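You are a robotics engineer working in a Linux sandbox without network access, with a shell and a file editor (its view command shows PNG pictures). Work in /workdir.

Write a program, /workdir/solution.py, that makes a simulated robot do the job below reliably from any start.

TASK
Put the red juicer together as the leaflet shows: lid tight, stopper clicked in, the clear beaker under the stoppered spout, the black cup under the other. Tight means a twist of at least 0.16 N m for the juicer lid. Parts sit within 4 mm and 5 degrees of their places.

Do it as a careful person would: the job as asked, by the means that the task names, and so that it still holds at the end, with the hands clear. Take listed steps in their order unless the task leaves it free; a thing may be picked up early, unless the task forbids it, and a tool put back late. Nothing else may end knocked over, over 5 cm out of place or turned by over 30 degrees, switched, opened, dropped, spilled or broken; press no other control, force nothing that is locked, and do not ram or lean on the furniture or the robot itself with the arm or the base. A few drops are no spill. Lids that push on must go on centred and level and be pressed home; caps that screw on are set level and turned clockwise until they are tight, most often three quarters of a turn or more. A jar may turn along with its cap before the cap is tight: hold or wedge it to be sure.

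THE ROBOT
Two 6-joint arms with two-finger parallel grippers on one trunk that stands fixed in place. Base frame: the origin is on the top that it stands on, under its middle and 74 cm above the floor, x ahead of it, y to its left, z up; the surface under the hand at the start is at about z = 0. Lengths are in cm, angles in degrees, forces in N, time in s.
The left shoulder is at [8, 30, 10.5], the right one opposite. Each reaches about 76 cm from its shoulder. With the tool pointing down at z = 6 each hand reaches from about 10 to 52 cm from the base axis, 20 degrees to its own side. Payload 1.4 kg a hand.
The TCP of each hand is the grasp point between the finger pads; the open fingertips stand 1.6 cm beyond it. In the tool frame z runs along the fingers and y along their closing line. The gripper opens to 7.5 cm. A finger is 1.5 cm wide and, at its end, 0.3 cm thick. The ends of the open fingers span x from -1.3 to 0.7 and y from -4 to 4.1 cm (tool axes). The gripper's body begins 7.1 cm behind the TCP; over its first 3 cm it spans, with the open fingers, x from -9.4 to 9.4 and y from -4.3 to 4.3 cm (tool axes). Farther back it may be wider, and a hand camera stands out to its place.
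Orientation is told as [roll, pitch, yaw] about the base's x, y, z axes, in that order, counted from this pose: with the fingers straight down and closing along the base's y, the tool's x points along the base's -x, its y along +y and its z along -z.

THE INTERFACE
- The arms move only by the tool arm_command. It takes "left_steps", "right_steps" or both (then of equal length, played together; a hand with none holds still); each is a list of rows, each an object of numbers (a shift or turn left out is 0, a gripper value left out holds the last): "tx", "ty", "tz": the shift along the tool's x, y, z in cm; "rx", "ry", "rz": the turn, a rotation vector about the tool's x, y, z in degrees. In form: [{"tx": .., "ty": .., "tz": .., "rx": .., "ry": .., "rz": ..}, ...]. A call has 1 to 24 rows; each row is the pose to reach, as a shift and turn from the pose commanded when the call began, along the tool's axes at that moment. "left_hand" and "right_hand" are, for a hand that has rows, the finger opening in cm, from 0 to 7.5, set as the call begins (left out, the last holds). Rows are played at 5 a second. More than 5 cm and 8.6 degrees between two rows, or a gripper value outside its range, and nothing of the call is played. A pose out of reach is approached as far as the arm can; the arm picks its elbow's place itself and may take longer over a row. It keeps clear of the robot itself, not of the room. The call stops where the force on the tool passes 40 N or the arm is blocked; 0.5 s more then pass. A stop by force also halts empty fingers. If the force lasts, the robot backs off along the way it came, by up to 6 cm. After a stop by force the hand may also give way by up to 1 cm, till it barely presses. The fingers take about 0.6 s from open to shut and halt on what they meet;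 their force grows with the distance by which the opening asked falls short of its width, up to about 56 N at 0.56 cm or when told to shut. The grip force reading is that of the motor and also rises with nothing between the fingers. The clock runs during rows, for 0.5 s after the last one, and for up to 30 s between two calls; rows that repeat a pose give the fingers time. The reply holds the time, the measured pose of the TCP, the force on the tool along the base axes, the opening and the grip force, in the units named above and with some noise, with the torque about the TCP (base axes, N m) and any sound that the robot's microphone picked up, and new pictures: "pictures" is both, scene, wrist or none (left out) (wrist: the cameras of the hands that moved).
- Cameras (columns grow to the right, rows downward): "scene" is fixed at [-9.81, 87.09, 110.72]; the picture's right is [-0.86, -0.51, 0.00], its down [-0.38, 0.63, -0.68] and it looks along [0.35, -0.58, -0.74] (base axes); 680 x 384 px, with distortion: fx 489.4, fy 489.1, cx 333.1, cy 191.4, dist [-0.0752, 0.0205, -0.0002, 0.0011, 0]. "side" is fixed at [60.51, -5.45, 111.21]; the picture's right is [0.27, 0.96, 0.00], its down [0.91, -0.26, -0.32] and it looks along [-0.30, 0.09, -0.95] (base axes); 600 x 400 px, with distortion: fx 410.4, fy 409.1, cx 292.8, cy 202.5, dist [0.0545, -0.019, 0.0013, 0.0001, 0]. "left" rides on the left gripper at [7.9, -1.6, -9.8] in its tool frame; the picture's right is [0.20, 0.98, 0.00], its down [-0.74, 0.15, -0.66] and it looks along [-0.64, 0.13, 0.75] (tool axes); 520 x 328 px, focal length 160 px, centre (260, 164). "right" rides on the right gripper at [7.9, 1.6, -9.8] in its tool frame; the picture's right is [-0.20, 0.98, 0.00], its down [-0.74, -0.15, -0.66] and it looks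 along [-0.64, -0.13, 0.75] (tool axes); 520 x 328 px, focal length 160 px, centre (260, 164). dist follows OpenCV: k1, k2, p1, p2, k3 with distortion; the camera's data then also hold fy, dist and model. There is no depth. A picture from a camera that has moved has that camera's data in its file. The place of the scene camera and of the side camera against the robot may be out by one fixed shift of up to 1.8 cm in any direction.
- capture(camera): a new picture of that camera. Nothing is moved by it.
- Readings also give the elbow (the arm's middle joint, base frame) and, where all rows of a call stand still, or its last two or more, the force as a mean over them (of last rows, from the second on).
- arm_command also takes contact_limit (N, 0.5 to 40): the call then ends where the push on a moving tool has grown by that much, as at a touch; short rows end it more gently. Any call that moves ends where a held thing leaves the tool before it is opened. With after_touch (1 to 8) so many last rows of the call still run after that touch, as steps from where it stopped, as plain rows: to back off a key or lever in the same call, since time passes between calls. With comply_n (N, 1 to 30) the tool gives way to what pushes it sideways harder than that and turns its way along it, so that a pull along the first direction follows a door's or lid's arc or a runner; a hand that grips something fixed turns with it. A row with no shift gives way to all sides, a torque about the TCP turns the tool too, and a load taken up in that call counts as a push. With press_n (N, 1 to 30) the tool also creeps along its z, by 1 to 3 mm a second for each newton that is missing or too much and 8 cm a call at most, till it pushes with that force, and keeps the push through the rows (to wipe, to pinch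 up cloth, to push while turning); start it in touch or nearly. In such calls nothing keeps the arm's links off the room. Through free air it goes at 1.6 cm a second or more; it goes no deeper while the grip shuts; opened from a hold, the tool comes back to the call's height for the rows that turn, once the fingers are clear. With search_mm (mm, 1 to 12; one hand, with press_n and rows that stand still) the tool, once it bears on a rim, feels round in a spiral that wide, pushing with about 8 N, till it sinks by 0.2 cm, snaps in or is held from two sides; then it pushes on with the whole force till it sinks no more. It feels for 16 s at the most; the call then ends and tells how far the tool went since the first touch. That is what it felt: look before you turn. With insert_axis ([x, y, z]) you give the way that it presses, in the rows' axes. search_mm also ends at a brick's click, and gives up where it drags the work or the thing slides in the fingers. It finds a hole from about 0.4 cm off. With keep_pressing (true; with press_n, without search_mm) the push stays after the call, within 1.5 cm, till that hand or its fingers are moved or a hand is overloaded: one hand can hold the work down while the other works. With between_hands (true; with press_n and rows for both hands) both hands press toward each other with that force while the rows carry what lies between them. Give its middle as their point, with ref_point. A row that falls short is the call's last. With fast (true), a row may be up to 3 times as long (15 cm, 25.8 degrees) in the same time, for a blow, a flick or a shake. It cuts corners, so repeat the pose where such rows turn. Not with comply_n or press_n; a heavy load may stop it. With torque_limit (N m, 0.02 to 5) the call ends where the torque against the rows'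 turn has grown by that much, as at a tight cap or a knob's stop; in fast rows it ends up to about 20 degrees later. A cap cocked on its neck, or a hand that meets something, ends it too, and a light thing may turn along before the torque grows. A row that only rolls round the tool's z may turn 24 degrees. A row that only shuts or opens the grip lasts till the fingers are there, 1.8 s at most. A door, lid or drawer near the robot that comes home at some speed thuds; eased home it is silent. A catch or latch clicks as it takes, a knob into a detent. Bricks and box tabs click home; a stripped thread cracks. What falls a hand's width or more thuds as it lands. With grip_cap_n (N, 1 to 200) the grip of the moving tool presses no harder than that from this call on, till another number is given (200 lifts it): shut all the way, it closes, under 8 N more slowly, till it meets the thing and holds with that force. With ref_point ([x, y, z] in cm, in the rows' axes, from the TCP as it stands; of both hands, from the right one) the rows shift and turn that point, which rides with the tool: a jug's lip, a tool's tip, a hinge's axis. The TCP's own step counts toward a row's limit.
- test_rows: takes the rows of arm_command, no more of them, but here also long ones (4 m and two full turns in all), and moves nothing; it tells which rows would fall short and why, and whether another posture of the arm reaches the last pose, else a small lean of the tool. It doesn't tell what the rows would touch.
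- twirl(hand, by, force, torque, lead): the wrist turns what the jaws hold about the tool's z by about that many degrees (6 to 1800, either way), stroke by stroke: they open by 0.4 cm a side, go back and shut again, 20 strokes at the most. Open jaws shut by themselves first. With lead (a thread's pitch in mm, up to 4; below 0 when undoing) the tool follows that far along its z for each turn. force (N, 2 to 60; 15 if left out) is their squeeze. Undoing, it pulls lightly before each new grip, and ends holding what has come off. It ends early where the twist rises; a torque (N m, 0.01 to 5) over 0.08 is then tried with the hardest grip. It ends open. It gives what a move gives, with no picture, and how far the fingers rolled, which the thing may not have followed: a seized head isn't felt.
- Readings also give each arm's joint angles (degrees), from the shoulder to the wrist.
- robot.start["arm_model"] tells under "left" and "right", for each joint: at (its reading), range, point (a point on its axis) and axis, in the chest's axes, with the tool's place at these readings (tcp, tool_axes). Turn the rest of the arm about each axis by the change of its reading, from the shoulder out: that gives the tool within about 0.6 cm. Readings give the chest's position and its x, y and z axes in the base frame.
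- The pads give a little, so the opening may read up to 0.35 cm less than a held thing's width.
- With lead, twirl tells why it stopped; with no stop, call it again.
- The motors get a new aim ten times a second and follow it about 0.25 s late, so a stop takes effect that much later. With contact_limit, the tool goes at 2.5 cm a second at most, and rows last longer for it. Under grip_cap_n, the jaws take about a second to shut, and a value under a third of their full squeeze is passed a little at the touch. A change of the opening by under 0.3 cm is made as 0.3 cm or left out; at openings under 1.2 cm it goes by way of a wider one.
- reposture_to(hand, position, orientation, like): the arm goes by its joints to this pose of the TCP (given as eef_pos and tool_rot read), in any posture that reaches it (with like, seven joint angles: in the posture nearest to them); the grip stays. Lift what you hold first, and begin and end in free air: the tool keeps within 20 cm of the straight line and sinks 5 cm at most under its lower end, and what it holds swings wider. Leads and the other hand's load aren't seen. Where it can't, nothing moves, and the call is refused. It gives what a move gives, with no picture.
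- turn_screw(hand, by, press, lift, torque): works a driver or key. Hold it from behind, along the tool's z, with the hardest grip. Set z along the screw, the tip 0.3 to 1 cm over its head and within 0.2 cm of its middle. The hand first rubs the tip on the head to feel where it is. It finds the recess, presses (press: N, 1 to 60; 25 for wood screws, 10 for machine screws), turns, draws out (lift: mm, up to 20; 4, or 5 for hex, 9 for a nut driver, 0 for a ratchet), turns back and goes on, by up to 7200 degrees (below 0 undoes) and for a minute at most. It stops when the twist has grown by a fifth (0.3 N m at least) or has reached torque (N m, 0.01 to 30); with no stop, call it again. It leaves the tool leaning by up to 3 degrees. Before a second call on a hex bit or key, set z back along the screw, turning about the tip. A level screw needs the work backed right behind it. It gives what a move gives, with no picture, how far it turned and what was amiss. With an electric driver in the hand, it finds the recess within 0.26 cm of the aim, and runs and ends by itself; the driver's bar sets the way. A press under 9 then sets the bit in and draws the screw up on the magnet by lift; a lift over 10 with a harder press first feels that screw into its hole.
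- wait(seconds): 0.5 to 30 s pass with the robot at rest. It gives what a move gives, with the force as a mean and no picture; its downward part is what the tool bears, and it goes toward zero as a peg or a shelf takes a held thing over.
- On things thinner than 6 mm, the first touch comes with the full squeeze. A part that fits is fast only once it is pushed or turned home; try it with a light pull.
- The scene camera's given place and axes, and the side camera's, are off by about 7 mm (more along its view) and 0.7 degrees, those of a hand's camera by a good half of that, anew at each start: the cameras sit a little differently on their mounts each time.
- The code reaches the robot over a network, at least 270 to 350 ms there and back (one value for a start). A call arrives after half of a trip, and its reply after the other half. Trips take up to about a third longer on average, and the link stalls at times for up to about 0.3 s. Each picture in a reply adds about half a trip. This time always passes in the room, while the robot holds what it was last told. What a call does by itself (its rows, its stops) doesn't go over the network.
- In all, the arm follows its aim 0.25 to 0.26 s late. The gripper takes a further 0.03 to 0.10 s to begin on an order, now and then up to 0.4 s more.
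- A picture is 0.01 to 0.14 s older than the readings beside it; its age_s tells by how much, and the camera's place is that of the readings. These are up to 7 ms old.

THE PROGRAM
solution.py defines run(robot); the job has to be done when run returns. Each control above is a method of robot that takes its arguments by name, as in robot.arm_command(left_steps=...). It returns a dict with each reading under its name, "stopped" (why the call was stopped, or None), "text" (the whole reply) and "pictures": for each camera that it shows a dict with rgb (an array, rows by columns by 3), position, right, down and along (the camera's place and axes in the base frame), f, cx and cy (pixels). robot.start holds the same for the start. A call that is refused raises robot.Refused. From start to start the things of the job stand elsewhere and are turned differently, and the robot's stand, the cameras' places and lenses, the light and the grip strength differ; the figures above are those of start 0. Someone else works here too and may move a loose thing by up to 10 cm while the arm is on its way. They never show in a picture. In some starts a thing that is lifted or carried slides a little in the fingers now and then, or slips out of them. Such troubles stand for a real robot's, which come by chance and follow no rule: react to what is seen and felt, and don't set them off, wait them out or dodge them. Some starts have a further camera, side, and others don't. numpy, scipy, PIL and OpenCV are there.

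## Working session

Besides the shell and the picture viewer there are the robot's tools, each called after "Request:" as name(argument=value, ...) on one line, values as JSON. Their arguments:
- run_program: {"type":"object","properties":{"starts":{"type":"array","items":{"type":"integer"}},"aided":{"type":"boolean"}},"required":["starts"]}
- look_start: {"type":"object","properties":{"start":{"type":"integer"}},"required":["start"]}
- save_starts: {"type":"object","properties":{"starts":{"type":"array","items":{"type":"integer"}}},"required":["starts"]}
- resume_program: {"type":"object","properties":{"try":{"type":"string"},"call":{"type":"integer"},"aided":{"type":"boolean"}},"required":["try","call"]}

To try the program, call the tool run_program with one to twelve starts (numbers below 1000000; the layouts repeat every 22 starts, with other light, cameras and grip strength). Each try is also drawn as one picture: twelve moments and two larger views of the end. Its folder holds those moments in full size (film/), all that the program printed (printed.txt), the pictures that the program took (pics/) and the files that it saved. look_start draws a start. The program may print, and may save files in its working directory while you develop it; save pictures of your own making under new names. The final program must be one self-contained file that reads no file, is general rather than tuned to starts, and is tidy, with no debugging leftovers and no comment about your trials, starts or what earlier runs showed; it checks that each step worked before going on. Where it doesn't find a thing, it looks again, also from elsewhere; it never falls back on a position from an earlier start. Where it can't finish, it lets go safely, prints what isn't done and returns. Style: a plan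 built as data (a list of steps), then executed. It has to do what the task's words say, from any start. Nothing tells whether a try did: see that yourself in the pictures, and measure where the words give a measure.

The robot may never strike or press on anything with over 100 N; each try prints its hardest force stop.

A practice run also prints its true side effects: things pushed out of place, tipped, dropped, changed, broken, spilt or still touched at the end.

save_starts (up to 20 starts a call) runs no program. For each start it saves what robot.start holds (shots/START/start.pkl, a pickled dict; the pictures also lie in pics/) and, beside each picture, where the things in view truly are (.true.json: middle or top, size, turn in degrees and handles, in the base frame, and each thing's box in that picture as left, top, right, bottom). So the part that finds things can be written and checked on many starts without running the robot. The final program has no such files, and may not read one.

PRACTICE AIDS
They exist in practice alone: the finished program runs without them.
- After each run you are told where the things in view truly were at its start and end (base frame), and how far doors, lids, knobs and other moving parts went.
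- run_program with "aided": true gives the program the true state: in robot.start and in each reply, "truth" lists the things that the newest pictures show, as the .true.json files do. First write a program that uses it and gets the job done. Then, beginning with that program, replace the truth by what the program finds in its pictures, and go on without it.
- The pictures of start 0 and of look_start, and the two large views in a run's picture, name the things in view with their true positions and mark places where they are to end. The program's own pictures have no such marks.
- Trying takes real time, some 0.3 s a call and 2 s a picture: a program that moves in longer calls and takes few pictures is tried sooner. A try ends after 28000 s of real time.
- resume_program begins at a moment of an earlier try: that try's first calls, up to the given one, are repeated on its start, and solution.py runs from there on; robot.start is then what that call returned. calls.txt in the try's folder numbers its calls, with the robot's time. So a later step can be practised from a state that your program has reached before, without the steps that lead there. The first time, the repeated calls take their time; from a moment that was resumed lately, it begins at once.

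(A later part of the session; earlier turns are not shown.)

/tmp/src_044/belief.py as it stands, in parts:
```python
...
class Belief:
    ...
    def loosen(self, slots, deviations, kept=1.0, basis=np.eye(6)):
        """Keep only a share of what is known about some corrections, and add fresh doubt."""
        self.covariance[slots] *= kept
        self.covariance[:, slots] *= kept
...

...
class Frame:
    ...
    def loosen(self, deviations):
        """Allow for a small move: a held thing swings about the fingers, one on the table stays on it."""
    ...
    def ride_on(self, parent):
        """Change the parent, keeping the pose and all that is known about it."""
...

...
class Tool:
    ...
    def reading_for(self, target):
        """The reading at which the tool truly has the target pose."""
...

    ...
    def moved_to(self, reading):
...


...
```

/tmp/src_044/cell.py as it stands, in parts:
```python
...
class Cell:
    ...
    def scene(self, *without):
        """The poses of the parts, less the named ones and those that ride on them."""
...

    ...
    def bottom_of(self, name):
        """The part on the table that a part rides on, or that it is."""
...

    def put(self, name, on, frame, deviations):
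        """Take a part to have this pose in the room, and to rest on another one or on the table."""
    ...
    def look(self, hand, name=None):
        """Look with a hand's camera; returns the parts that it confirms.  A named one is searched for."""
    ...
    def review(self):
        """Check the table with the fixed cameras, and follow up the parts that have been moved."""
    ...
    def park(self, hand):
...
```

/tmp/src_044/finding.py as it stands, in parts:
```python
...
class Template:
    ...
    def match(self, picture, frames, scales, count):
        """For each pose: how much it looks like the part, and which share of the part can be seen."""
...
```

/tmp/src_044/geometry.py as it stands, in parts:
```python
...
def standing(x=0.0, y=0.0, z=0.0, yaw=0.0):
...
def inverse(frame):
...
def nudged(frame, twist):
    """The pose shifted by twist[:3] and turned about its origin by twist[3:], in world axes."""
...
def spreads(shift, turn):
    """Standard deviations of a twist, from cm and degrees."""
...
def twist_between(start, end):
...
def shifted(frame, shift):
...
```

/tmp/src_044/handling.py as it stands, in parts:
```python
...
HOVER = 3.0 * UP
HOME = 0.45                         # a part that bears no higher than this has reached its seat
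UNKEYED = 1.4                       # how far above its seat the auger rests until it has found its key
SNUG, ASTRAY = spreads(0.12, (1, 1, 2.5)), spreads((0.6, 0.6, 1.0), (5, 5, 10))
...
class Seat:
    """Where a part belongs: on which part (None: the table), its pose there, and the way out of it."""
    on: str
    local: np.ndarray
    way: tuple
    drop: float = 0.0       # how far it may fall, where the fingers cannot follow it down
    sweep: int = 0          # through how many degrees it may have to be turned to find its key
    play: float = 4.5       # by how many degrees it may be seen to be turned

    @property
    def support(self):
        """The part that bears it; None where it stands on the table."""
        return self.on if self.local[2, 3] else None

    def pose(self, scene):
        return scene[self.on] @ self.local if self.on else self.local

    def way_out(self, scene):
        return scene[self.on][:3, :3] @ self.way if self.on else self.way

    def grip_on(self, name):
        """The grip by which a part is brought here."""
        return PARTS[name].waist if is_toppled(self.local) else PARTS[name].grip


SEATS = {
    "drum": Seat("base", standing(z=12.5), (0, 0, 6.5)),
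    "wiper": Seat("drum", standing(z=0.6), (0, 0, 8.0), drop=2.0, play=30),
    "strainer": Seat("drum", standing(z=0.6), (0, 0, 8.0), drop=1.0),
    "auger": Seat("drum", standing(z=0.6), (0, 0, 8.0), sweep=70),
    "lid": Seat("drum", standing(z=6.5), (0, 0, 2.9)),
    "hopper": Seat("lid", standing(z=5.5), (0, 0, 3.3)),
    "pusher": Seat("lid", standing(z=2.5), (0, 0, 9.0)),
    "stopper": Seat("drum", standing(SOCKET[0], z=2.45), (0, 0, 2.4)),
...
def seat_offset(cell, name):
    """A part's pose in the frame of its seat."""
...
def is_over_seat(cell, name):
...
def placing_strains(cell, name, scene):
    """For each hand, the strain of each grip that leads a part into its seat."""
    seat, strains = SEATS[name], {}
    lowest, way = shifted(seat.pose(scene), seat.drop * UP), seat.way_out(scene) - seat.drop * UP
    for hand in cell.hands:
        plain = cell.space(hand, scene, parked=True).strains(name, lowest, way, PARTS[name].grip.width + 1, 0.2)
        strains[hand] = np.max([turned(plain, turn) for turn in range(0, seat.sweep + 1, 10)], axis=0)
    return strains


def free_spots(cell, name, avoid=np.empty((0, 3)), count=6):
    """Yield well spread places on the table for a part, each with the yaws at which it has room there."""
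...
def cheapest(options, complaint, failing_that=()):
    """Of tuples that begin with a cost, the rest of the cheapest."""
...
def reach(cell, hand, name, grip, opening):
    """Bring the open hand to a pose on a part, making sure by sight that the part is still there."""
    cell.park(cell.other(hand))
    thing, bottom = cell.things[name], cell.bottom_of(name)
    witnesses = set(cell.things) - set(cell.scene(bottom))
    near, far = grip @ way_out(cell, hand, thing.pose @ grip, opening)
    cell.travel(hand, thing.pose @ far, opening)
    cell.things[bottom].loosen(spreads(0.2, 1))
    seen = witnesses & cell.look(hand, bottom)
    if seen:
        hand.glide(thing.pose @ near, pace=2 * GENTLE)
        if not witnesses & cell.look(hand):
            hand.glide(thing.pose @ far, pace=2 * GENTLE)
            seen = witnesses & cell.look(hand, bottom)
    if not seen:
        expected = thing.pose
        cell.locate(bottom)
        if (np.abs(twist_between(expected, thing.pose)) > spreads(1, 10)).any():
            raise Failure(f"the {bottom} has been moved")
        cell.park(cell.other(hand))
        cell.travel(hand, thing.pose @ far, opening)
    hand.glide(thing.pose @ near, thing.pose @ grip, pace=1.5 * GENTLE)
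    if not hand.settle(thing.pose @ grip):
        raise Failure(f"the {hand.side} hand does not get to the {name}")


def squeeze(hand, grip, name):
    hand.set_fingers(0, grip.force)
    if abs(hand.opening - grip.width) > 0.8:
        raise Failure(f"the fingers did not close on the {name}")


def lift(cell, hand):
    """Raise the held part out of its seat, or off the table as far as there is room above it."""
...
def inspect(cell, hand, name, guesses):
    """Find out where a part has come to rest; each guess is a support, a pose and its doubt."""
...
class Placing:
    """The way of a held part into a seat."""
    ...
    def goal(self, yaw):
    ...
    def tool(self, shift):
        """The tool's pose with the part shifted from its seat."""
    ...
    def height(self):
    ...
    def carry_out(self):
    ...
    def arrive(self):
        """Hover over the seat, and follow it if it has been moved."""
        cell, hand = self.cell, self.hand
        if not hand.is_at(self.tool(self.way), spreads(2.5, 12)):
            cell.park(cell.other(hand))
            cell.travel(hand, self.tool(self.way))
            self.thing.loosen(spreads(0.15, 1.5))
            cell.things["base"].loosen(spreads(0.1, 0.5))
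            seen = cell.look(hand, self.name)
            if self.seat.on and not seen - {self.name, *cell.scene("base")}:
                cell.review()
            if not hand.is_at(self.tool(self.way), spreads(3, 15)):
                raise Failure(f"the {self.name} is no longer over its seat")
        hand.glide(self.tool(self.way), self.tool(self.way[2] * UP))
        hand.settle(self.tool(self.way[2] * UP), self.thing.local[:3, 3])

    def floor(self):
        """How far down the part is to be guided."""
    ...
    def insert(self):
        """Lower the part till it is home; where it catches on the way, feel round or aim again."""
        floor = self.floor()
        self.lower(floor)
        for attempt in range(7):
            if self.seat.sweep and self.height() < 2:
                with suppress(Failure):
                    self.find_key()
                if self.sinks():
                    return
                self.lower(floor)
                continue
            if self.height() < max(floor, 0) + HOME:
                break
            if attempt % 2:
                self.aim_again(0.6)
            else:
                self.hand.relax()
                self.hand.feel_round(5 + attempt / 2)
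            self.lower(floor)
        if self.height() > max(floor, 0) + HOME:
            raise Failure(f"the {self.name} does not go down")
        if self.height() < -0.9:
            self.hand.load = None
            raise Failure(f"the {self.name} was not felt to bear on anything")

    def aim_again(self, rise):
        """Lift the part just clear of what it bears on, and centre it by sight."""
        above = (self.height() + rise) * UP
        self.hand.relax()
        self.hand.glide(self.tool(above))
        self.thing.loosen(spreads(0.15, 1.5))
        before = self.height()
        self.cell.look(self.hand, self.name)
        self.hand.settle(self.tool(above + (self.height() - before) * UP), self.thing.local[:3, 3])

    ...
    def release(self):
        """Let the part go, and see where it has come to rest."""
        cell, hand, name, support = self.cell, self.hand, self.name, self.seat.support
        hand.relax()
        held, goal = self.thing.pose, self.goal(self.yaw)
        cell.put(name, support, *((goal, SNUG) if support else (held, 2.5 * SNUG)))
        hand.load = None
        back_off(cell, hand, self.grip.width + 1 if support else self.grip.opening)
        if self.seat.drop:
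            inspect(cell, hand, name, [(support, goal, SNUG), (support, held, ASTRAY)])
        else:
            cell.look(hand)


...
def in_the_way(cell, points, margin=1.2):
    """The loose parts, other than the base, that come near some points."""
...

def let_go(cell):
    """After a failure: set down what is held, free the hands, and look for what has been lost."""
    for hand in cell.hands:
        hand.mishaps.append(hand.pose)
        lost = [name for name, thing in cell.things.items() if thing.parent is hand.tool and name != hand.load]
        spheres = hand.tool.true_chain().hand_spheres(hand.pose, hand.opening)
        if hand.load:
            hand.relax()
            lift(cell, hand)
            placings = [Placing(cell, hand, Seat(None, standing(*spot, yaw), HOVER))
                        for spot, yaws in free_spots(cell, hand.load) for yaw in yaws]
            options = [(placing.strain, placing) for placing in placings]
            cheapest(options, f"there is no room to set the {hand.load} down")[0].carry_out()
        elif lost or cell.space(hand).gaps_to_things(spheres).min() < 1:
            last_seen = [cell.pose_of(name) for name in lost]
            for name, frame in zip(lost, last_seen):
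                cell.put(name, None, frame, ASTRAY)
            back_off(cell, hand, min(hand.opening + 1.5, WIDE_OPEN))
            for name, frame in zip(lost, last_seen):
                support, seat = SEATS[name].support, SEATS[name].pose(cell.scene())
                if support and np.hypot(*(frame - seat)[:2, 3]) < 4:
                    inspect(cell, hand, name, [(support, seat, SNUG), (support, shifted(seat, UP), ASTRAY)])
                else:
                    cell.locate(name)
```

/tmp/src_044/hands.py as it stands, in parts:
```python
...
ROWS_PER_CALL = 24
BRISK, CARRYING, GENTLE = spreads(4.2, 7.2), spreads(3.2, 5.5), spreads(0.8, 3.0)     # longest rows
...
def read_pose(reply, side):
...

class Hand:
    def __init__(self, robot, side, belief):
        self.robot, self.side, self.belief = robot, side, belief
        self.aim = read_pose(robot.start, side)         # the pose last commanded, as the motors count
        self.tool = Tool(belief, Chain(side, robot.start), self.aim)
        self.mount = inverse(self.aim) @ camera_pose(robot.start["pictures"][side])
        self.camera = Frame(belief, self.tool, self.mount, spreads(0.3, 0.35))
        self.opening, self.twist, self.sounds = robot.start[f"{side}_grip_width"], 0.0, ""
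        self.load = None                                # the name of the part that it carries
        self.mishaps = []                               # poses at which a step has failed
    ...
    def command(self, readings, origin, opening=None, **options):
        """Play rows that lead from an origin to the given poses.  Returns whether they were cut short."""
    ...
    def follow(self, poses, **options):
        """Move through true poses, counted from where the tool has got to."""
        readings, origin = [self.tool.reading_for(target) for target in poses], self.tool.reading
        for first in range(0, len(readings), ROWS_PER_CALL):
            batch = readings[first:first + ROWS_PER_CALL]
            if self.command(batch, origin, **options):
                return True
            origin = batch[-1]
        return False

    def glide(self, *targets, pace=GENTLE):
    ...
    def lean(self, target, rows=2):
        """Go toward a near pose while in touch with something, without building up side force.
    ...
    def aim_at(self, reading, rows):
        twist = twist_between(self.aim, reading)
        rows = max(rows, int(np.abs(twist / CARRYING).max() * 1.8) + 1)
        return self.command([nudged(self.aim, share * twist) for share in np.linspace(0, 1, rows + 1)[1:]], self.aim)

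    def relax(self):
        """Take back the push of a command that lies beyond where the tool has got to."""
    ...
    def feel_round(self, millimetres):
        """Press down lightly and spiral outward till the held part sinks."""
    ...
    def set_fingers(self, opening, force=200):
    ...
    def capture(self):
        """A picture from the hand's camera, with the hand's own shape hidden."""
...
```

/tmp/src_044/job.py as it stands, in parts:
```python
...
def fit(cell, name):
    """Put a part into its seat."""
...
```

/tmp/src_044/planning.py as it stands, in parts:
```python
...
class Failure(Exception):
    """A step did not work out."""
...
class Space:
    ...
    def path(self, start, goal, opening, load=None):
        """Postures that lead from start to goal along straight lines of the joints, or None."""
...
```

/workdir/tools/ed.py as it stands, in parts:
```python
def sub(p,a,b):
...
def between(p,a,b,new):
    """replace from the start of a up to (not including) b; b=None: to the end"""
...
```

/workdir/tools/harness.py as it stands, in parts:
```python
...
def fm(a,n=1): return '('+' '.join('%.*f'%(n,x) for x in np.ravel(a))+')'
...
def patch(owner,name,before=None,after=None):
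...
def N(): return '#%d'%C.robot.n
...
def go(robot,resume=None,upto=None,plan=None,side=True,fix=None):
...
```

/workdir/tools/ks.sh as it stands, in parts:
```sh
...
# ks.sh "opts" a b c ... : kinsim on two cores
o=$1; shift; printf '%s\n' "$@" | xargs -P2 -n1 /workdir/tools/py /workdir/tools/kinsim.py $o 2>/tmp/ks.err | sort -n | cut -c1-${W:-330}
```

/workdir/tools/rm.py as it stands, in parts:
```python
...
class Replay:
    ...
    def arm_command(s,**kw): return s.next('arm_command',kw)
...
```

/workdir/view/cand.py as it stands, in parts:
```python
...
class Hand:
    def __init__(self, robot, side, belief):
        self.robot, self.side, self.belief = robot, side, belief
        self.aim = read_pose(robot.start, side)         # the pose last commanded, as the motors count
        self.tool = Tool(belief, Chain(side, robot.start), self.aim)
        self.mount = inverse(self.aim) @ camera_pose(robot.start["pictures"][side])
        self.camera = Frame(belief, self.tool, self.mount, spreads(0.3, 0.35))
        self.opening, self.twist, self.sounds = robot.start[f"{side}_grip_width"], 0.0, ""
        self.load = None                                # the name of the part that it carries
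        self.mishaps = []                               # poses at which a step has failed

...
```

```bash
cd /workdir; cat > tools/ins.py <<'E'
import glob,re,collections
S=collections.defaultdict(list)
for f in sorted(glob.glob('runs/02[1-9]_start*/dev.txt')+glob.glob('runs/0[3-4]*_start*/dev.txt')):
    cur=None
    for l in open(f):
        m=re.match(r' transfer #\d+ (\w+) (\w+) tilt(\d+) .* to (\w+)',l)
        if m or l.startswith((' transfer','STEP',' let_go')):
            cur=None
            if m and m[1] not in('beaker','cup'): cur=[f[5:8]+'/'+f.split('start')[1].split('/')[0],'t'+m[3]];S[m[1]].append(cur)
        if cur is None: continue
        if m:=re.match(r'  lower #\d+ h(\S+) floor(\S+)',l): cur.append(m[1])
        elif l.startswith('  feel'): cur.append('F')
        elif l.startswith('   aim_again'): cur.append('A')
        elif l.startswith('   find_key'): cur.append('K')
        elif l.startswith('Could'): cur.append('['+l.split(': ')[-1].strip()[:28]+']')
for n,L in S.items():
    odd=[c for c in L if 'F' in c or 'A' in c]
    print('==',n,len(L),'odd',len(odd))
    for c in odd: print('  ',' '.join(c))
E
tools/py tools/ins.py
```

```text
== drum 63 odd 4
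   021/4 t60 0.51 F 0.04
   026/44 t60 0.70 F 0.07
   027/46 t60 0.68 F 0.07
   043/242 t60 0.55 F -0.13
== wiper 58 odd 19
   021/4 t55 6.77 F 6.40 A 0.94
   021/6 t55 6.86 F 6.58 A 0.99
   022/7 t45 6.50 F 5.64 A 6.10 F 5.64 A 6.57 F 0.12
   022/8 t50 6.79 F 6.34 A 0.86
   026/44 t55 6.36 F 0.51
   026/46 t55 6.44 F 0.60
   026/60 t50 6.86 F 6.69 A 6.74 F 0.69
   026/62 t55 6.37 F 5.75 A 1.07
   027/46 t50 6.89 F 6.47 A 6.89 F 6.75 A 0.78
   027/60 t55 6.82 F 6.36 A 1.08
   029/67 t45 6.68 F 6.01 A 0.53
   029/72 t55 6.77 F 6.41 A 1.38
   029/74 t50 6.85 F 6.70 A 6.55 F 0.49
   029/75 t40 6.77 F 6.51 A 0.34
   034/121 t40 6.81 F 0.38
   034/126 t55 6.72 F 0.69
   034/128 t55 6.78 F 6.43 A 6.92 F 6.54 A 6.94 F 0.83
   043/241 t55 6.78 F 6.32 A 6.80 F 0.85
   045/246 t50 6.80 F 6.15 A 1.02
== strainer 57 odd 3
   021/4 t55 0.53 F 0.18
   026/60 t50 0.51 F 0.19
   029/74 t50 0.49 F 0.02
== auger 71 odd 2
   021/4 t65 2.47 F 2.08 A 1.52 K 1.22 [the left hand lost the auger]
   029/67 t50 2.01 F 1.65 K
== lid 54 odd 19
   021/1 t55 0.97 F 0.49 A 0.13
   021/6 t55 1.02 F 0.17
   021/9 t45 0.76 F -0.01
   022/10 t55 0.85 F 0.24
   022/2 t60 0.85 F 0.25
   026/44 t60 1.17 F 0.35
   026/62 t55 0.85 F -0.15
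   026/63 t50 0.90 F 0.38
   027/60 t60 1.03 F 0.34
   029/67 t55 0.81 F -0.20
   029/70 t55 0.96 F -0.01
   029/78 t50 0.73 F -0.37
   034/128 t55 0.95 F 0.47 A 0.58 F -0.29
   043/236 t55 0.98 F 0.06
   043/237 t60 1.02 F -0.28
   043/241 t45 0.91 F 0.35
   043/242 t55 0.91 F 0.26
   043/243 t55 1.03 F 0.44
   045/249 t45 0.82 F 0.09
== hopper 55 odd 35
   021/1 t55 1.97 F 1.38 A 1.78 F 1.41 A 0.03
   021/3 t55 1.97 F 1.34 A 1.91 F 0.21
   021/6 t60 2.32 F 0.87 A 1.21 F 0.31
   022/10 t60 1.75 F -0.40
   022/5 t55 1.94 F 1.46 A 0.04
   022/7 t55 1.85 F -0.27
   022/8 t55 1.97 F -0.25
   026/46 t60 2.09 F 1.25 A -0.16
   026/59 t55 2.00 F 1.51 A 0.25
   026/62 t55 1.89 F 1.35 A 0.01
   027/46 t60 2.01 F 1.36 A 0.19
   027/54 t55 1.94 F -0.34
   027/59 t55 1.92 F -0.07
   027/60 t60 1.97 F 1.21 A 1.67 F -0.46
   027/61 t60 1.78 F -0.31
   027/64 t55 2.03 F 1.55 A 0.04
   029/67 t55 1.87 F 1.17 A 0.25
   029/69 t55 1.86 F 1.15 A -0.00
   029/70 t60 1.96 F 1.25 A 1.65 F 0.02
   029/74 t55 2.01 F -0.26
   029/77 t55 1.99 F 1.68 A 2.04 F -0.20
   034/118 t55 2.04 F 1.54 A 0.08
   034/121 t55 1.88 F -0.10
   034/124 t55 1.51 F -0.60
   034/126 t60 1.83 F -0.19
   034/128 t55 2.16 F 1.48 A 1.80 F 1.38 A 1.68 F 1.41 A 1.76 F 1.44 [the hopper does not go down.]
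   034/128 t60 2.06 F 1.46 A 0.12
   034/131 t55 2.04 F 1.66 A 0.17
   043/131 t55 1.99 F 1.54 A 0.04
   043/236 t60 1.96 F 1.35 A -0.04
   043/237 t60 1.97 F 1.22 A 0.10
   043/241 t55 1.97 F 1.53 A -0.00
   043/242 t60 2.08 F 1.53 A 1.95 F -0.08
   045/246 t60 1.85 F -0.36
   045/249 t55 1.84 F 1.53 A 0.03
== pusher 51 odd 13
   021/1 t65 4.60 F -0.21
   022/5 t65 4.93 F 4.91 A 4.55 F -0.23
   022/8 t65 5.44 F 4.63 A -0.01
   027/60 t70 4.64 F -0.12
   029/67 t65 4.54 F -0.24
   029/70 t65 4.66 F -0.07
   029/74 t65 5.50 F 5.22 A 5.12 F 4.90 A 5.09 F 4.86 A 5.08 F -0.22
   029/77 t55 5.39 F 4.81 A -0.11
   034/126 t65 4.67 F -0.17
   034/128 t70 4.71 F -0.17
   043/131 t65 4.70 F -0.09
   043/237 t70 4.57 F -0.23
   043/243 t65 4.68 F -0.19
== stopper 56 odd 31
   021/1 t45 0.89 F -0.05
   021/11 t50 0.88 F -0.02
   021/3 t50 1.09 F 0.07
   021/9 t50 0.74 F -0.30
   022/2 t45 0.78 F -0.01
   022/4 t50 1.08 F 0.15
   022/5 t50 0.93 F 0.09
   022/7 t50 1.02 F 0.09
   022/8 t50 1.01 F 0.08
   026/46 t45 0.91 F 0.01
   026/58 t50 1.05 F 0.11
   026/62 t50 0.99 F 0.04
   027/60 t50 0.99 F 0.13
   027/63 t50 1.03 F 0.08
   027/64 t50 0.99 F -0.00
   027/65 t50 1.05 F 0.11
   029/67 t45 0.90 F 0.13
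   029/69 t50 0.96 F 0.12
   029/74 t50 1.11 F 0.10
   029/77 t50 0.86 F 0.03
   029/78 t50 0.74 F -0.37
   034/118 t50 1.01 F 0.07
   034/121 t50 0.96 F 0.05
   034/124 t50 1.12 F 0.13
   034/128 t50 1.00 F 0.10
   034/131 t50 1.05 F 0.14
   043/124 t50 1.10 F 0.18
   043/131 t50 1.08 F 0.14
   043/231 t50 0.97 F 0.75 A 0.06
   043/237 t50 0.88 F 0.10
   043/241 t50 0.96 F 0.17
```

```bash
cd /workdir; cat > solution.py <<'E'
def show(robot,tag):
    T={}
    for c in('scene','left'):
        for t in robot.capture(camera=c).get('truth',[]): T[t['name']]=t
    print(tag,*[(n[-4:],T[n]['centre'],T[n]['tilt']) for n in('juicer drum','hopper') if n in T])
def run(robot):
    robot.arm_command(left_steps=[{},{}],left_hand=1.2);show(robot,'open')
E
```

```text
(no output)
```

Request:
resume_program(try="044_start249", call=314, aided=true)

```text
start 249: the program ran to its end; ended at 558 s after 3 calls; force stops 0; side effects: none; picture: runs/047_start249/film.png
truly, at the start (base frame, cm): juicer base middle [41.2, 28.5, 9.0], turned -98.0 degrees; juicer drum middle [39.0, 70.8, 3.8], turned 89.0 degrees; wiper frame middle [12.5, 64.1, 2.5], turned -22.0 degrees; juicer strainer middle [36.7, 42.1, 3.2], turned -177.0 degrees; auger middle [13.2, 51.0, 3.7], turned 91.0 degrees; hopper middle [26.6, 2.7, 2.6], turned -1.0 degrees; pusher middle [27.3, 38.5, 4.5], turned -28.0 degrees; juice beaker middle [23.0, 28.7, 5.3], turned -14.0 degrees; pulp cup middle [9.1, 16.2, 5.3], turned 63.0 degrees; juicer lid middle [42.9, 6.0, 3.8], turned -91.0 degrees; spout stopper middle [20.6, 41.8, 1.3], turned -46.0 degrees; melon shot bottle middle [43.0, -24.2, 4.1], turned -113.0 degrees; coconut shot bottle middle [34.0, -24.0, 4.1], turned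 -117.0 degrees; beet shot bottle middle [37.0, -16.5, 4.1], turned -121.0 degrees; berry shot bottle middle [45.5, -17.0, 4.1], turned -80.0 degrees; kale shot bottle middle [26.0, -32.0, 4.1], turned -88.0 degrees
truly, at the end (base frame, cm): juicer base middle [41.2, 28.5, 9.0], turned -98.0 degrees; juicer drum middle [41.0, 28.9, 16.3], turned -99.0 degrees; wiper frame middle [39.9, 28.8, 15.6], turned -99.0 degrees; juicer strainer middle [39.9, 28.6, 16.3], turned -176.0 degrees; auger middle [39.8, 28.7, 16.8], turned -43.0 degrees; hopper middle [39.9, 28.8, 26.9], turned 109.0 degrees; pusher middle [27.3, 38.5, 4.5], turned -28.0 degrees; juice beaker middle [23.0, 28.7, 5.3], turned -14.0 degrees; pulp cup middle [9.1, 16.2, 5.3], turned 63.0 degrees; juicer lid middle [39.9, 28.8, 22.5], turned 50.0 degrees; spout stopper middle [20.6, 41.8, 1.3], turned -46.0 degrees; kale shot bottle middle [26.0, -32.0, 4.1], turned -88.0 degrees; week rack middle [41.0, -42.0, 1.5], turned -90.0 degrees; ginger shot bottle middle [26.0, -23.5, 4.1], turned -125.0 degrees; coconut shot bottle middle [34.0, -24.0, 4.1], turned -117.0 degrees; melon shot bottle middle [43.0, -24.2, 4.1], turned -113.0 degrees
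open ('drum', [41.0, 28.9, 16.3], 0) ('pper', [39.9, 28.8, 26.9], 0)
```

```bash
cd /workdir; cat > /tmp/e3.py <<'E'
import sys; sys.path.insert(0,'/workdir/tools')
from ed import *
sub('src/hands.py','''class Hand:
''','''def strides(start, end, longest, least=1):
    """Poses that lead from a start to an end in equal steps."""
    twist = twist_between(start, end)
    count = max(least, int(np.linalg.norm((twist / longest).reshape(2, 3), axis=1).max()) + 1)
    return [nudged(start, share * twist) for share in np.linspace(0, 1, count + 1)[1:]]


class Hand:
''')
sub('src/hands.py','''        readings, origin = [self.tool.reading_for(target) for target in poses], self.tool.reading
        for first in range(0, len(readings), ROWS_PER_CALL):
            batch = readings[first:first + ROWS_PER_CALL]
            if self.command(batch, origin, **options):
                return True
            origin = batch[-1]
        return False
''','''        readings = [self.tool.reading]
        for target in poses:
            readings += strides(readings[-1], self.tool.reading_for(target), 1.15 * BRISK)
        return any(self.command(readings[first:first + ROWS_PER_CALL], readings[first - 1], **options)
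                   for first in range(1, len(readings), ROWS_PER_CALL))
''')
sub('src/hands.py','''        twist = twist_between(self.aim, reading)
        rows = max(rows, int(np.abs(twist / CARRYING).max() * 1.8) + 1)
        return self.command([nudged(self.aim, share * twist) for share in np.linspace(0, 1, rows + 1)[1:]], self.aim)
''','''        self.command(strides(self.aim, reading, CARRYING / 1.8, rows), self.aim)
''')
sub('src/handling.py','''    sweep: int = 0          # through''','''    guided: float = 0.0     # from how high it slides home by itself, once it is centred
    sweep: int = 0          # through''')
sub('src/handling.py','standing(z=5.5), (0, 0, 3.3))','standing(z=5.5), (0, 0, 3.3), guided=1.7)')
sub('src/handling.py','standing(z=2.5), (0, 0, 9.0))','standing(z=2.5), (0, 0, 9.0), guided=3.5)')
sub('src/handling.py','''    cell.park(cell.other(hand))
    thing, bottom = cell.things[name], cell.bottom_of(name)
''','''    if hand.load:
        raise Failure(f"the {hand.side} hand still holds the {hand.load}")
    cell.park(cell.other(hand))
    thing, bottom = cell.things[name], cell.bottom_of(name)
''')
sub('src/handling.py','''            if self.height() < max(floor, 0) + HOME:
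                break
''','''            if self.height() < max(floor, 0) + HOME:
                break
            if self.would_slide():
                return
''')
sub('src/handling.py','''        if self.height() > max(floor, 0) + HOME:
            raise''','''        if self.height() > max(floor, 0) + HOME and not self.would_slide():
            raise''')
sub('src/handling.py','''    def aim_again(self, rise):
''','''    def would_slide(self):
        """Whether a part that sticks is seen to be so far in that it only needs to be let go."""
        if self.height() > self.seat.guided:
            return False
        self.hand.relax()
        self.thing.loosen(spreads(0.15, 3))
        seen = self.name in self.cell.look(self.hand, self.name)
        offset = inverse(self.goal(0)) @ self.thing.pose
        return seen and offset[2, 3] < self.seat.guided and np.hypot(*offset[:2, 3]) < 0.4

    def aim_again(self, rise):
''')
sub('src/handling.py','''        if self.seat.drop:
            inspect(''','''        if self.seat.drop or self.seat.guided and held[2, 3] > goal[2, 3] + HOME:
            inspect(''')
sub('src/handling.py','''def let_go(cell):
''','''def put_down(cell, hand):
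    """Draw the held part clear, however it has turned in the fingers, and stand it on the table."""
    name = hand.load
    hand.relax()
    for _ in range(3 if is_over_seat(cell, name) else 1):
        lift(cell, hand)
        cell.things[name].loosen(spreads(0.15, 3))
        cell.look(hand, name)
    placings = (Placing(cell, hand, Seat(None, standing(*spot, yaw), HOVER))
                for spot, yaws in free_spots(cell, name, count=40) for yaw in yaws)
    options = ((placing.strain, placing) for placing in placings if np.isfinite(placing.strain))
    cheapest(islice(options, 12), f"there is no room to set the {name} down")[0].carry_out()


def let_go(cell):
''')
between('src/handling.py','''            hand.relax()
            lift(cell, hand)
            placings = [''','        elif lost or','''            put_down(cell, hand)
''')
sub('src/job.py','''    cell.review()
    for other in in_the_way(cell, corridor''','''    for hand in cell.hands:
        if hand.load == name:
            return Placing(cell, hand, SEATS[name]).carry_out()
    cell.review()
    for other in in_the_way(cell, corridor''')
E
tools/py /tmp/e3.py; grep -n "aim_at(" src/*.py; sed -n '/^class Space/,$p' src/planning.py
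```

```text
src/hands.py:143:        self.aim_at(nudged(self.tool.reading_for(target), lag), rows)
src/hands.py:145:    def aim_at(self, reading, rows):
src/hands.py:150:        self.aim_at(self.tool.reading, 2)
class Space:
    """What one arm has to keep clear of: the table, parts, clutter, the mast and the other arm."""

    def __init__(self, chain, parts, clutter, other_arm, mishaps):
        self.chain, self.parts, self.clutter, self.mishaps = chain, parts, clutter, mishaps
        self.robot = np.vstack([MAST_SPHERES + (0, 0, 0, 1), other_arm + (0, 0, 0, 3)])

    def gaps_to_things(self, spheres):
        """For each set of spheres, its narrowest gap to the clutter and to each part."""
        points, radii = spheres[..., :3], spheres[..., 3]
        rooms = [gaps(self.clutter, points, radii + 1.2).min(-1)]
        for name, frame in self.parts.items():
            part, local, room = PARTS[name], apply(inverse(frame), points), np.full(radii.shape, FAR)
            near = ((np.hypot(local[..., 0], local[..., 1]) < part.radius + FAR + radii)
                    & (np.abs(local[..., 2] - part.height / 2) < part.height / 2 + FAR + radii))
            if near.any():
                room[near] = gaps(part.tree, local[near], radii[near])
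            rooms.append(room.min(-1))
        return np.minimum(np.stack(rooms, axis=-1), FAR)

    def clearances(self, joints, opening, load=None):
        """For each posture, the gap to each obstacle; load is a held part's name and pose in the tool."""
        tools = self.chain.forward(joints)[0]
        hand = self.chain.hand_spheres(tools, opening)
        if load:
            skin = apply(load[1], PARTS[load[0]].skin)
            hand = np.concatenate([hand, carried(tools, np.insert(skin, 3, 0.4, axis=1))], axis=1)
        spheres = np.concatenate([hand, self.chain.link_spheres(joints)], axis=1)
        rooms = [(spheres[..., 2] - spheres[..., 3]).min(1)]
        for mine, theirs in ((spheres, self.robot), (hand, self.chain.column + (0, 0, 0, 1.6))):
            flat = mine.reshape(-1, 4)
            apart = (cdist(flat[:, :3], theirs[:, :3]) - theirs[:, 3]).min(1) - flat[:, 3]
            rooms.append(apart.reshape(len(mine), -1).min(1))
        return np.c_[np.minimum(np.transpose(rooms), FAR), self.gaps_to_things(spheres)]

    def strain(self, tools, opening, least=0.2, load=None):
        """How cramped each series of tool poses is for the arm; infinite where it cannot be played."""
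        joints = self.chain.solve(tools)
        leeway = self.chain.leeway(joints).min(1)
        cost = np.where(leeway > 4, (np.maximum(30 - leeway, 0) / 12) ** 2, np.inf)
        for mishap in self.mishaps:
            apart = ((tools - mishap)[..., :3, :] * (3, 3, 3, 0.25)) ** 2
            cost += 5 * np.exp(-apart.sum((-1, -2)).min(1) / 2)
        rooms = np.full((len(tools), len(self.parts) + 4), FAR)
        for postures in np.swapaxes(joints, 0, 1):
            live = np.isfinite(cost) & (rooms.min(1) > least)
            if live.any():
                rooms[live] = np.minimum(rooms[live], self.clearances(postures[live], opening, load))
        return np.where(rooms.min(1) > least, cost + cramp(rooms), np.inf)

    def escape(self, posture, clearances):
        """Postures that lead in small steps from a cramped one to where there is more room."""
        steps, shifts = [posture], np.outer((0.5, 1), SIDESTEPS).reshape(2, -1, 3)
        for _ in range(12):
            options = self.chain.solve(shifted(self.chain.forward(steps[-1])[0], shifts))
            halfway, whole = (cramp(clearances(postures)) for postures in options)
            cost = halfway + whole + np.maximum(12 - self.chain.leeway(options[1]), 0)
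            if cost.min() > cost[0] - 0.03:
                break
            steps.append(options[1, cost.argmin()])
        return steps

    def path(self, start, goal, opening, load=None):
        """Postures that lead from start to goal along straight lines of the joints, or None."""
        clearances = partial(self.clearances, opening=opening, load=load)
        for margin in (2.9, 1.7):
            if way := Route(self.chain, clearances, (start, goal), margin).over_the_top():
                return way
        first, last = self.escape(start, clearances), self.escape(goal, clearances)
        for margin in (1.7, 0.9, 0.4):
            route = Route(self.chain, clearances, (first[-1], last[-1]), margin)
            if way := route.over_the_top() or route.by_exploring():
                return [*first[:-1], *way, *last[-2::-1]]
        return None

    def strains(self, name, frame, way, opening, least):
        """The strain of each grip on a part that moves from a pose along a straight way."""
        result = np.full(awkwardness(name).shape, np.inf)
        usable = np.broadcast_to(np.isfinite(awkwardness(name)).any(-1, keepdims=True), result.shape)
        tools = shifted(frame @ grips(name)[usable][:, None], np.linspace(0, 1, 3)[:, None] * way)
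        result[usable] = self.strain(tools, opening, least)
        return result


@cache
def grips(name):
    """Tool poses on a part, by tilt, side of the rim and heading."""
    poses = [PARTS[name].grip.poses(HEADINGS, tilt) for tilt in TILTS]
    return np.reshape(poses, (len(TILTS), -1, len(HEADINGS), 4, 4))


@cache
def awkwardness(name):
    """A cost for each grip: infinite where the open hand would meet the part itself or the table under it."""
    part = PARTS[name]
    finger = FINGER_SPHERES + (0, part.grip.opening / 2, 0, 0)
    camera = np.c_[HAND_CAMERA * [(1, 1, 1), (1, -1, 1)], (2.1, 2.1)]
    spheres = carried(grips(name), np.vstack([finger, finger * (1, -1, 1, 1), PALM_SPHERES, camera]))
    room = np.minimum(gaps(part.tree, spheres[..., :3], spheres[..., 3]).min(-1), 0.6)
    above_table = (spheres[..., 2] - spheres[..., 3]).min(-1)
    return np.where((room > 0.05) & (above_table > 0.5), 5 * (0.6 - room) + TILTS[:, None, None] / 40, np.inf)


def turned(strains, degrees):
    """The strains of the same grips once the part is turned about its axis."""
    return np.roll(strains, -round(degrees / HEADINGS[1]), axis=-1)


def fitting_turns(name):
    """The turns about its own axis that leave a part as it was."""
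    return np.arange(0, 360, PARTS[name].period or HEADINGS[1])


def best_grip(name, pickings, placings=None):
    """Of strains by hand for taking and for leaving a part: the least sum, its hand and its grip."""
    options = []
    for hand, picking in pickings.items():
        placing = np.min([turned(placings[hand], turn) for turn in fitting_turns(name)], axis=0) if placings else 0
        total = picking + placing + awkwardness(name)
        options.append((total.min(), hand, grips(name)[np.unravel_index(total.argmin(), total.shape)]))
    return min(options, key=lambda option: option[0])
```

```bash
cd /workdir; cat tools/nm.py; ls runs/044_start250/pics/*.png | sed 's/.*\///; s/.png//' | sort -n | grep -v "scene\|side" | awk -F_ '$1>590' | tr '\n' ' '; echo;  ls runs/044_start244/pics/*.png | sed 's/.*\///; s/.png//' | sort -n | grep -v "scene\|side" | awk -F_ '$1>430 && $1<700' | tr '\n' ' '
```

```text
"""nm.py RUNPREFIX: calls at which a measure (4 view triples in a row) ends, and reviews (R)"""
import sys,glob,re
for d in sorted(glob.glob('runs/%s_start*'%sys.argv[1])):
    s=''.join('C' if 'capture' in l else 'a' for l in open(d+'/calls.txt') if l[:1].isdigit())
    print(d[-3:],len(s),' '.join(str(m.end()) +('R' if s[m.end():m.end()+2]=='CC' else '') for m in re.finditer(r'(a{1,6}CCC){4}',s)))
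594_left 599_right 605_right 607_right 612_right 617_right 623_right 625_right 627_right 632_right 635_right 646_right 651_right 653_right 658_left 663_right 667_right 672_right 676_right 680_right 686_right 688_right 696_right 699_right 710_right 714_right 716_right 721_left 727_right 731_right 736_left 741_right 745_right 751_right 753_right 758_right 761_right 769_right 774_right 776_right 781_left 786_right 790_right 795_right 799_right 804_left 809_right 
434_left 437_left 449_left 456_left 458_left 463_right 467_right 472_left 476_left 481_right 486_left 492_left 494_left 499_left 501_left 509_left 515_left 518_right 524_left 528_left 533_right 538_left 543_right 548_left 550_left 565_right 570_left 574_left 579_right 584_left 589_right 594_left 596_left 612_right 617_left 621_left 626_right 631_left 636_right 642_right 644_right 650_right 652_right 662_right 669_right 671_right 676_right 681_right 685_right 689_right 693_right 697_right 699_right 
```

```bash
cd /workdir; P=runs/044_start250/pics; tools/py tools/mont.py a.png 5 0.5 r $P/{658_left,663_right,667_right,672_right,676_right,680_right,686_right,688_right,696_right,699_right,721_left,727_right,731_right,736_left,741_right,745_right,751_right,753_right,758_right,761_right}.png;  P=runs/044_start244/pics; tools/py tools/mont.py b.png 5 0.5 r $P/{456_left,458_left,463_right,467_right,472_left,476_left,481_right,486_left,492_left,494_left}.png
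```

```text
(no output)
```

View /workdir/view/a.png

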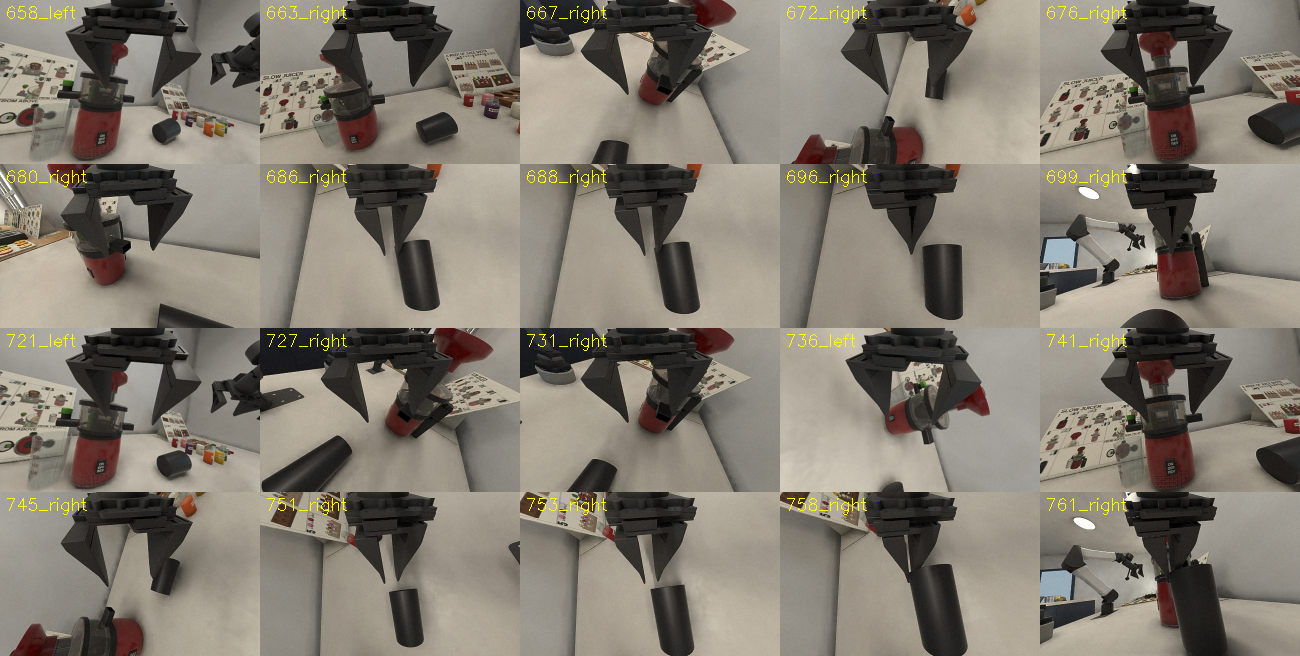

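View /workdir/view/b.png

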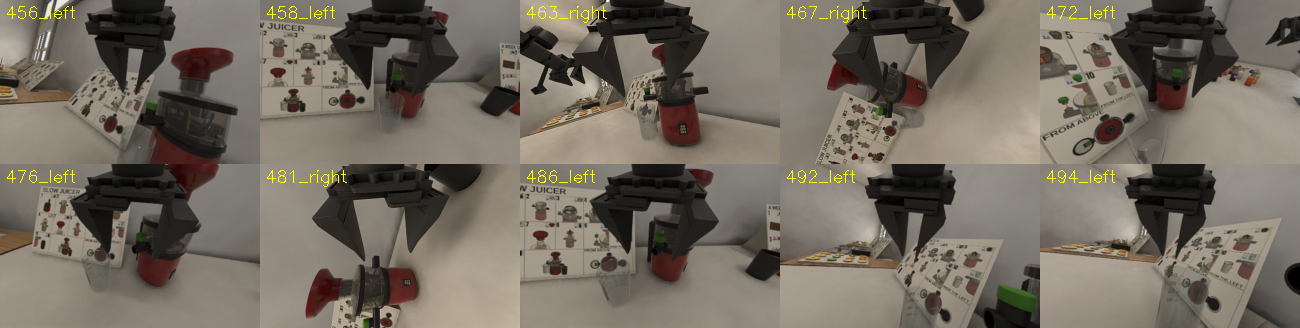

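```bash
cd /workdir; cat runs/0[2-4]*_start*/dev.txt | grep "^  squeeze" | awk '{n=$3; w=$NF; a[n]=a[n]" "w} END{for(k in a) print k, a[k]}' | while read n rest; do echo -n "$n: "; echo $rest | tr ' ' '\n' | sort -n | awk '{v[NR]=$1} END{for(i=1;i<=8&&i<=NR;i++) printf "%s ", v[i]; printf "... med %s ... %s  n=%d\n", v[int(NR/2)+1], v[NR], NR}'; done; sed -n '110,150p' src/parts.py | grep Grip; grep -h -B1 -A3 -E "squeeze #[0-9]+ (cup|beaker|hopper|strainer|wiper|drum) -?0\.0" runs/0[2-4]*_start*/dev.txt | cut -c1-140 | head -40
```

```text
base's: 2.18 2.18 2.18 2.18 2.18 2.18 2.18 2.18 ... med 2.2 ... 3.0  n=52
wiper: 0.11 0.12 0.12 0.12 0.13 0.14 0.15 0.15 ... med 0.29 ... 0.33  n=76
drum: 0.24 0.25 0.25 0.27 0.29 0.29 0.29 0.3 ... med 0.35 ... 0.52  n=91
hopper: 0.1 0.12 0.14 0.15 0.15 0.17 0.18 0.18 ... med 0.27 ... 0.4  n=62
strainer: 0.15 0.19 0.21 0.22 0.22 0.23 0.23 0.24 ... med 0.29 ... 0.35  n=76
lid: 4.96 5.5 5.54 5.54 5.54 5.54 5.54 5.54 ... med 5.67 ... 5.75  n=364
auger: 1.87 1.95 2.0 2.04 2.04 2.05 2.05 2.05 ... med 2.08 ... 5.77  n=88
beaker: 0.47 0.47 0.47 0.48 0.48 0.48 0.49 0.49 ... med 0.6 ... 6.81  n=252
stopper: 1.99 1.99 1.99 1.99 1.99 2.0 2.0 2.0 ... med 2.02 ... 2.05  n=79
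cup: 0.4 0.41 0.42 0.42 0.43 0.43 0.44 0.46 ... med 0.54 ... 6.79  n=124
pusher: 2.39 2.39 2.41 2.41 2.42 2.42 2.42 2.42 ... med 2.45 ... 3.97  n=77
        Grip(6.28, 6.5, 0.25, 2.4, 1.4), period=360),
        Grip(4.42, 4.55, 0.35, 2.0, 0.7), period=180),
        Grip(3.96, 5.85, 0.25, 2.0, 0.7), Grip(0, 0.6, 6.0, 7.5, 0.9, 20)),
        Grip(0, 6.85, 2.15, 4.5, 0.8, 25), Grip(0, 2.5, 5.4, 7.5, 1.0, 35)),
```

```bash
cd /workdir; cat > /tmp/e4.py <<'E'
import sys; sys.path.insert(0,'/workdir/tools')
from ed import *
sub('src/handling.py','    if abs(hand.opening - grip.width) > 0.8:','    if hand.opening < SHUT or abs(hand.opening - grip.width) > 0.8:')
sub('src/handling.py','UNKEYED = 1.4 ','SHUT = 0.06                         # an opening under which the fingers hold nothing\nUNKEYED = 1.4 ')
E
tools/py /tmp/e4.py; cat > tools/hop.py <<'E'
from harness import *
import harness
def tru(c,tag):
    for cam in('scene','left'): c.robot.capture(camera=cam)
    T=c.robot.truth;print('  TRUE',N(),tag,*['%s%s t%d'%(n[-4:],fm(T[n]['centre']),T[n]['tilt']) for n in('juicer drum','hopper')],'est h%.2f'%seat_offset(c,'hopper')[2,3])
patch(handling,'lift',after=lambda r,c,h:tru(c,'lifted'))
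patch(Placing,'would_slide',after=lambda r,p:print('  would_slide',r,'h%.2f'%p.height()))
patch(Placing,'lower',after=lambda r,p,f:tru(p.cell,'lowered'))
def fix(c):
    s=c.robot.r.start
    for h in c.hands: h.tool.moved_to(read_pose(s,h.side));h.aim=h.tool.reading;h.opening=s[h.side+'_grip_width']
    h=c.hands[0];c.put('hopper','lid',shifted(SEATS['hopper'].pose(c.scene()),1.4*UP),spreads(.4,2));c.things['base'].loosen(spreads(.3,2))
    c.things['hopper'].ride_on(h.tool);h.load='hopper';c.look(h,'hopper');c.look(h,'hopper')
FIRST=[1]
def stuck(c):
    if FIRST and FIRST.pop():
        p=Placing(c,c.hands[0],SEATS['hopper']);p.insert();p.release()
    fit(c,'hopper')
def empty(c):
    h=c.hands[0]
    for f in(30,200,15): h.set_fingers(2);h.set_fingers(0,f);print('  empty',f,h.opening)
def run(robot,guided):
    SEATS['hopper'].guided=guided
    go(robot,resume=('045_start249',9),plan=[None]*9+[('x',stuck),('e',empty)],fix=fix)
E
cat > solution.py <<'E'
import sys
sys.path[:0]=['/workdir/tools','/workdir/src']
def run(robot):
    import hop
    hop.run(robot,0)
E
```

```text
(no output)
```

Request:
resume_program(try="044_start249", call=314, aided=true)

```text
start 249: the program ran to its end; ended at 579 s after 19 calls; force stops 0; side effects: none; picture: runs/048_start249/film.png
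truly, at the start (base frame, cm): juicer base middle [41.2, 28.5, 9.0], turned -98.0 degrees; juicer drum middle [39.0, 70.8, 3.8], turned 89.0 degrees; wiper frame middle [12.5, 64.1, 2.5], turned -22.0 degrees; juicer strainer middle [36.7, 42.1, 3.2], turned -177.0 degrees; auger middle [13.2, 51.0, 3.7], turned 91.0 degrees; hopper middle [26.6, 2.7, 2.6], turned -1.0 degrees; pusher middle [27.3, 38.5, 4.5], turned -28.0 degrees; juice beaker middle [23.0, 28.7, 5.3], turned -14.0 degrees; pulp cup middle [9.1, 16.2, 5.3], turned 63.0 degrees; juicer lid middle [42.9, 6.0, 3.8], turned -91.0 degrees; spout stopper middle [20.6, 41.8, 1.3], turned -46.0 degrees; melon shot bottle middle [43.0, -24.2, 4.1], turned -113.0 degrees; coconut shot bottle middle [34.0, -24.0, 4.1], turned -117.0 degrees; beet shot bottle middle [37.0, -16.5, 4.1], turned -121.0 degrees; berry shot bottle middle [45.5, -17.0, 4.1], turned -80.0 degrees; kale shot bottle middle [26.0, -32.0, 4.1], turned -88.0 degrees
truly, at the end (base frame, cm): juicer base middle [41.2, 28.5, 9.0], turned -98.0 degrees; juicer drum middle [41.1, 28.9, 16.3], turned -99.0 degrees; wiper frame middle [39.9, 28.7, 15.6], turned -99.0 degrees; juicer strainer middle [39.9, 28.6, 16.3], turned -176.0 degrees; auger middle [39.8, 28.7, 16.8], turned -43.0 degrees; hopper middle [40.0, 28.8, 26.9], turned 109.0 degrees; pusher middle [27.3, 38.5, 4.5], turned -28.0 degrees; juice beaker middle [23.0, 28.7, 5.3], turned -14.0 degrees; pulp cup middle [9.1, 16.2, 5.3], turned 63.0 degrees; juicer lid middle [39.9, 28.8, 22.5], turned 51.0 degrees; spout stopper middle [20.6, 41.8, 1.3], turned -46.0 degrees; kale shot bottle middle [26.0, -32.0, 4.1], turned -88.0 degrees; week rack middle [41.0, -42.0, 1.5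], turned -90.0 degrees; ginger shot bottle middle [26.0, -23.5, 4.1], turned -125.0 degrees; coconut shot bottle middle [34.0, -24.0, 4.1], turned -117.0 degrees; melon shot bottle middle [43.0, -24.2, 4.1], turned -113.0 degrees
done
```

```bash
cd /workdir; cut -c1-170 runs/048_start249/dev.txt
```

```text
  L53 #274 dru63 lid71 hop75 str62 | hop true(-0.1 0.2 25.7) t0 err(0.2 -0.1 -0.0) t2
  L54 #275 dru52 lid71 hop75 str68 | hop true(-0.1 0.2 25.7) t0 err(0.2 -0.1 -0.0) t2
STEP 9 stuck call 275 sim500 real8 cpu2
  lower #278 h-0.13 floor-1.2 off (-0.03 -0.00) F (-2 -0 3)
  TRUE #280 lowered drum(41.1 28.9 16.3) t0 pper(40.0 28.8 26.9) t1 est h-0.13
  L55 #284 lid73 hop95
STEP 10 empty call 284 sim568 real41 cpu2
  empty 30 0.0
  empty 200 0.0
  empty 15 0.0
FINAL dru0.25 wip0.17 str0.26 aug0.24 lid0.22 hop0.10 !!pus(-0.4 15.9 -21.3)y0 t0 !!sto(-0.5 -21.2 -14.9)y0 t0 !!bea(13.1 -16.6 0.0)y0 t0 !!cup(5.8 -28.6 0.0)y0 t0
END done call 292 sim578 real53 cpu2 MB127
```

```bash
cd /workdir; cat >> tools/hop.py <<'E'
def run2(robot):
    L=Placing.lower
    Placing.lower=lambda p,f:L(p,1.0 if p.seat.on else f)
    def down(c):
        p=Placing(c,c.hands[0],SEATS['hopper']);p.hand.feel_round(8);p.hand.lean(p.tool(0*UP),3);tru(c,'felt');put_down(c,c.hands[0]);tru(c,'down')
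    go(robot,resume=('045_start249',9),plan=[None]*9+[('x',down),('f',fit,'hopper'),('f',fit,'pusher')],fix=fix)
E
sed -i 's/hop.run(robot,0)/hop.run2(robot)/' solution.py
```

```text
(no output)
```

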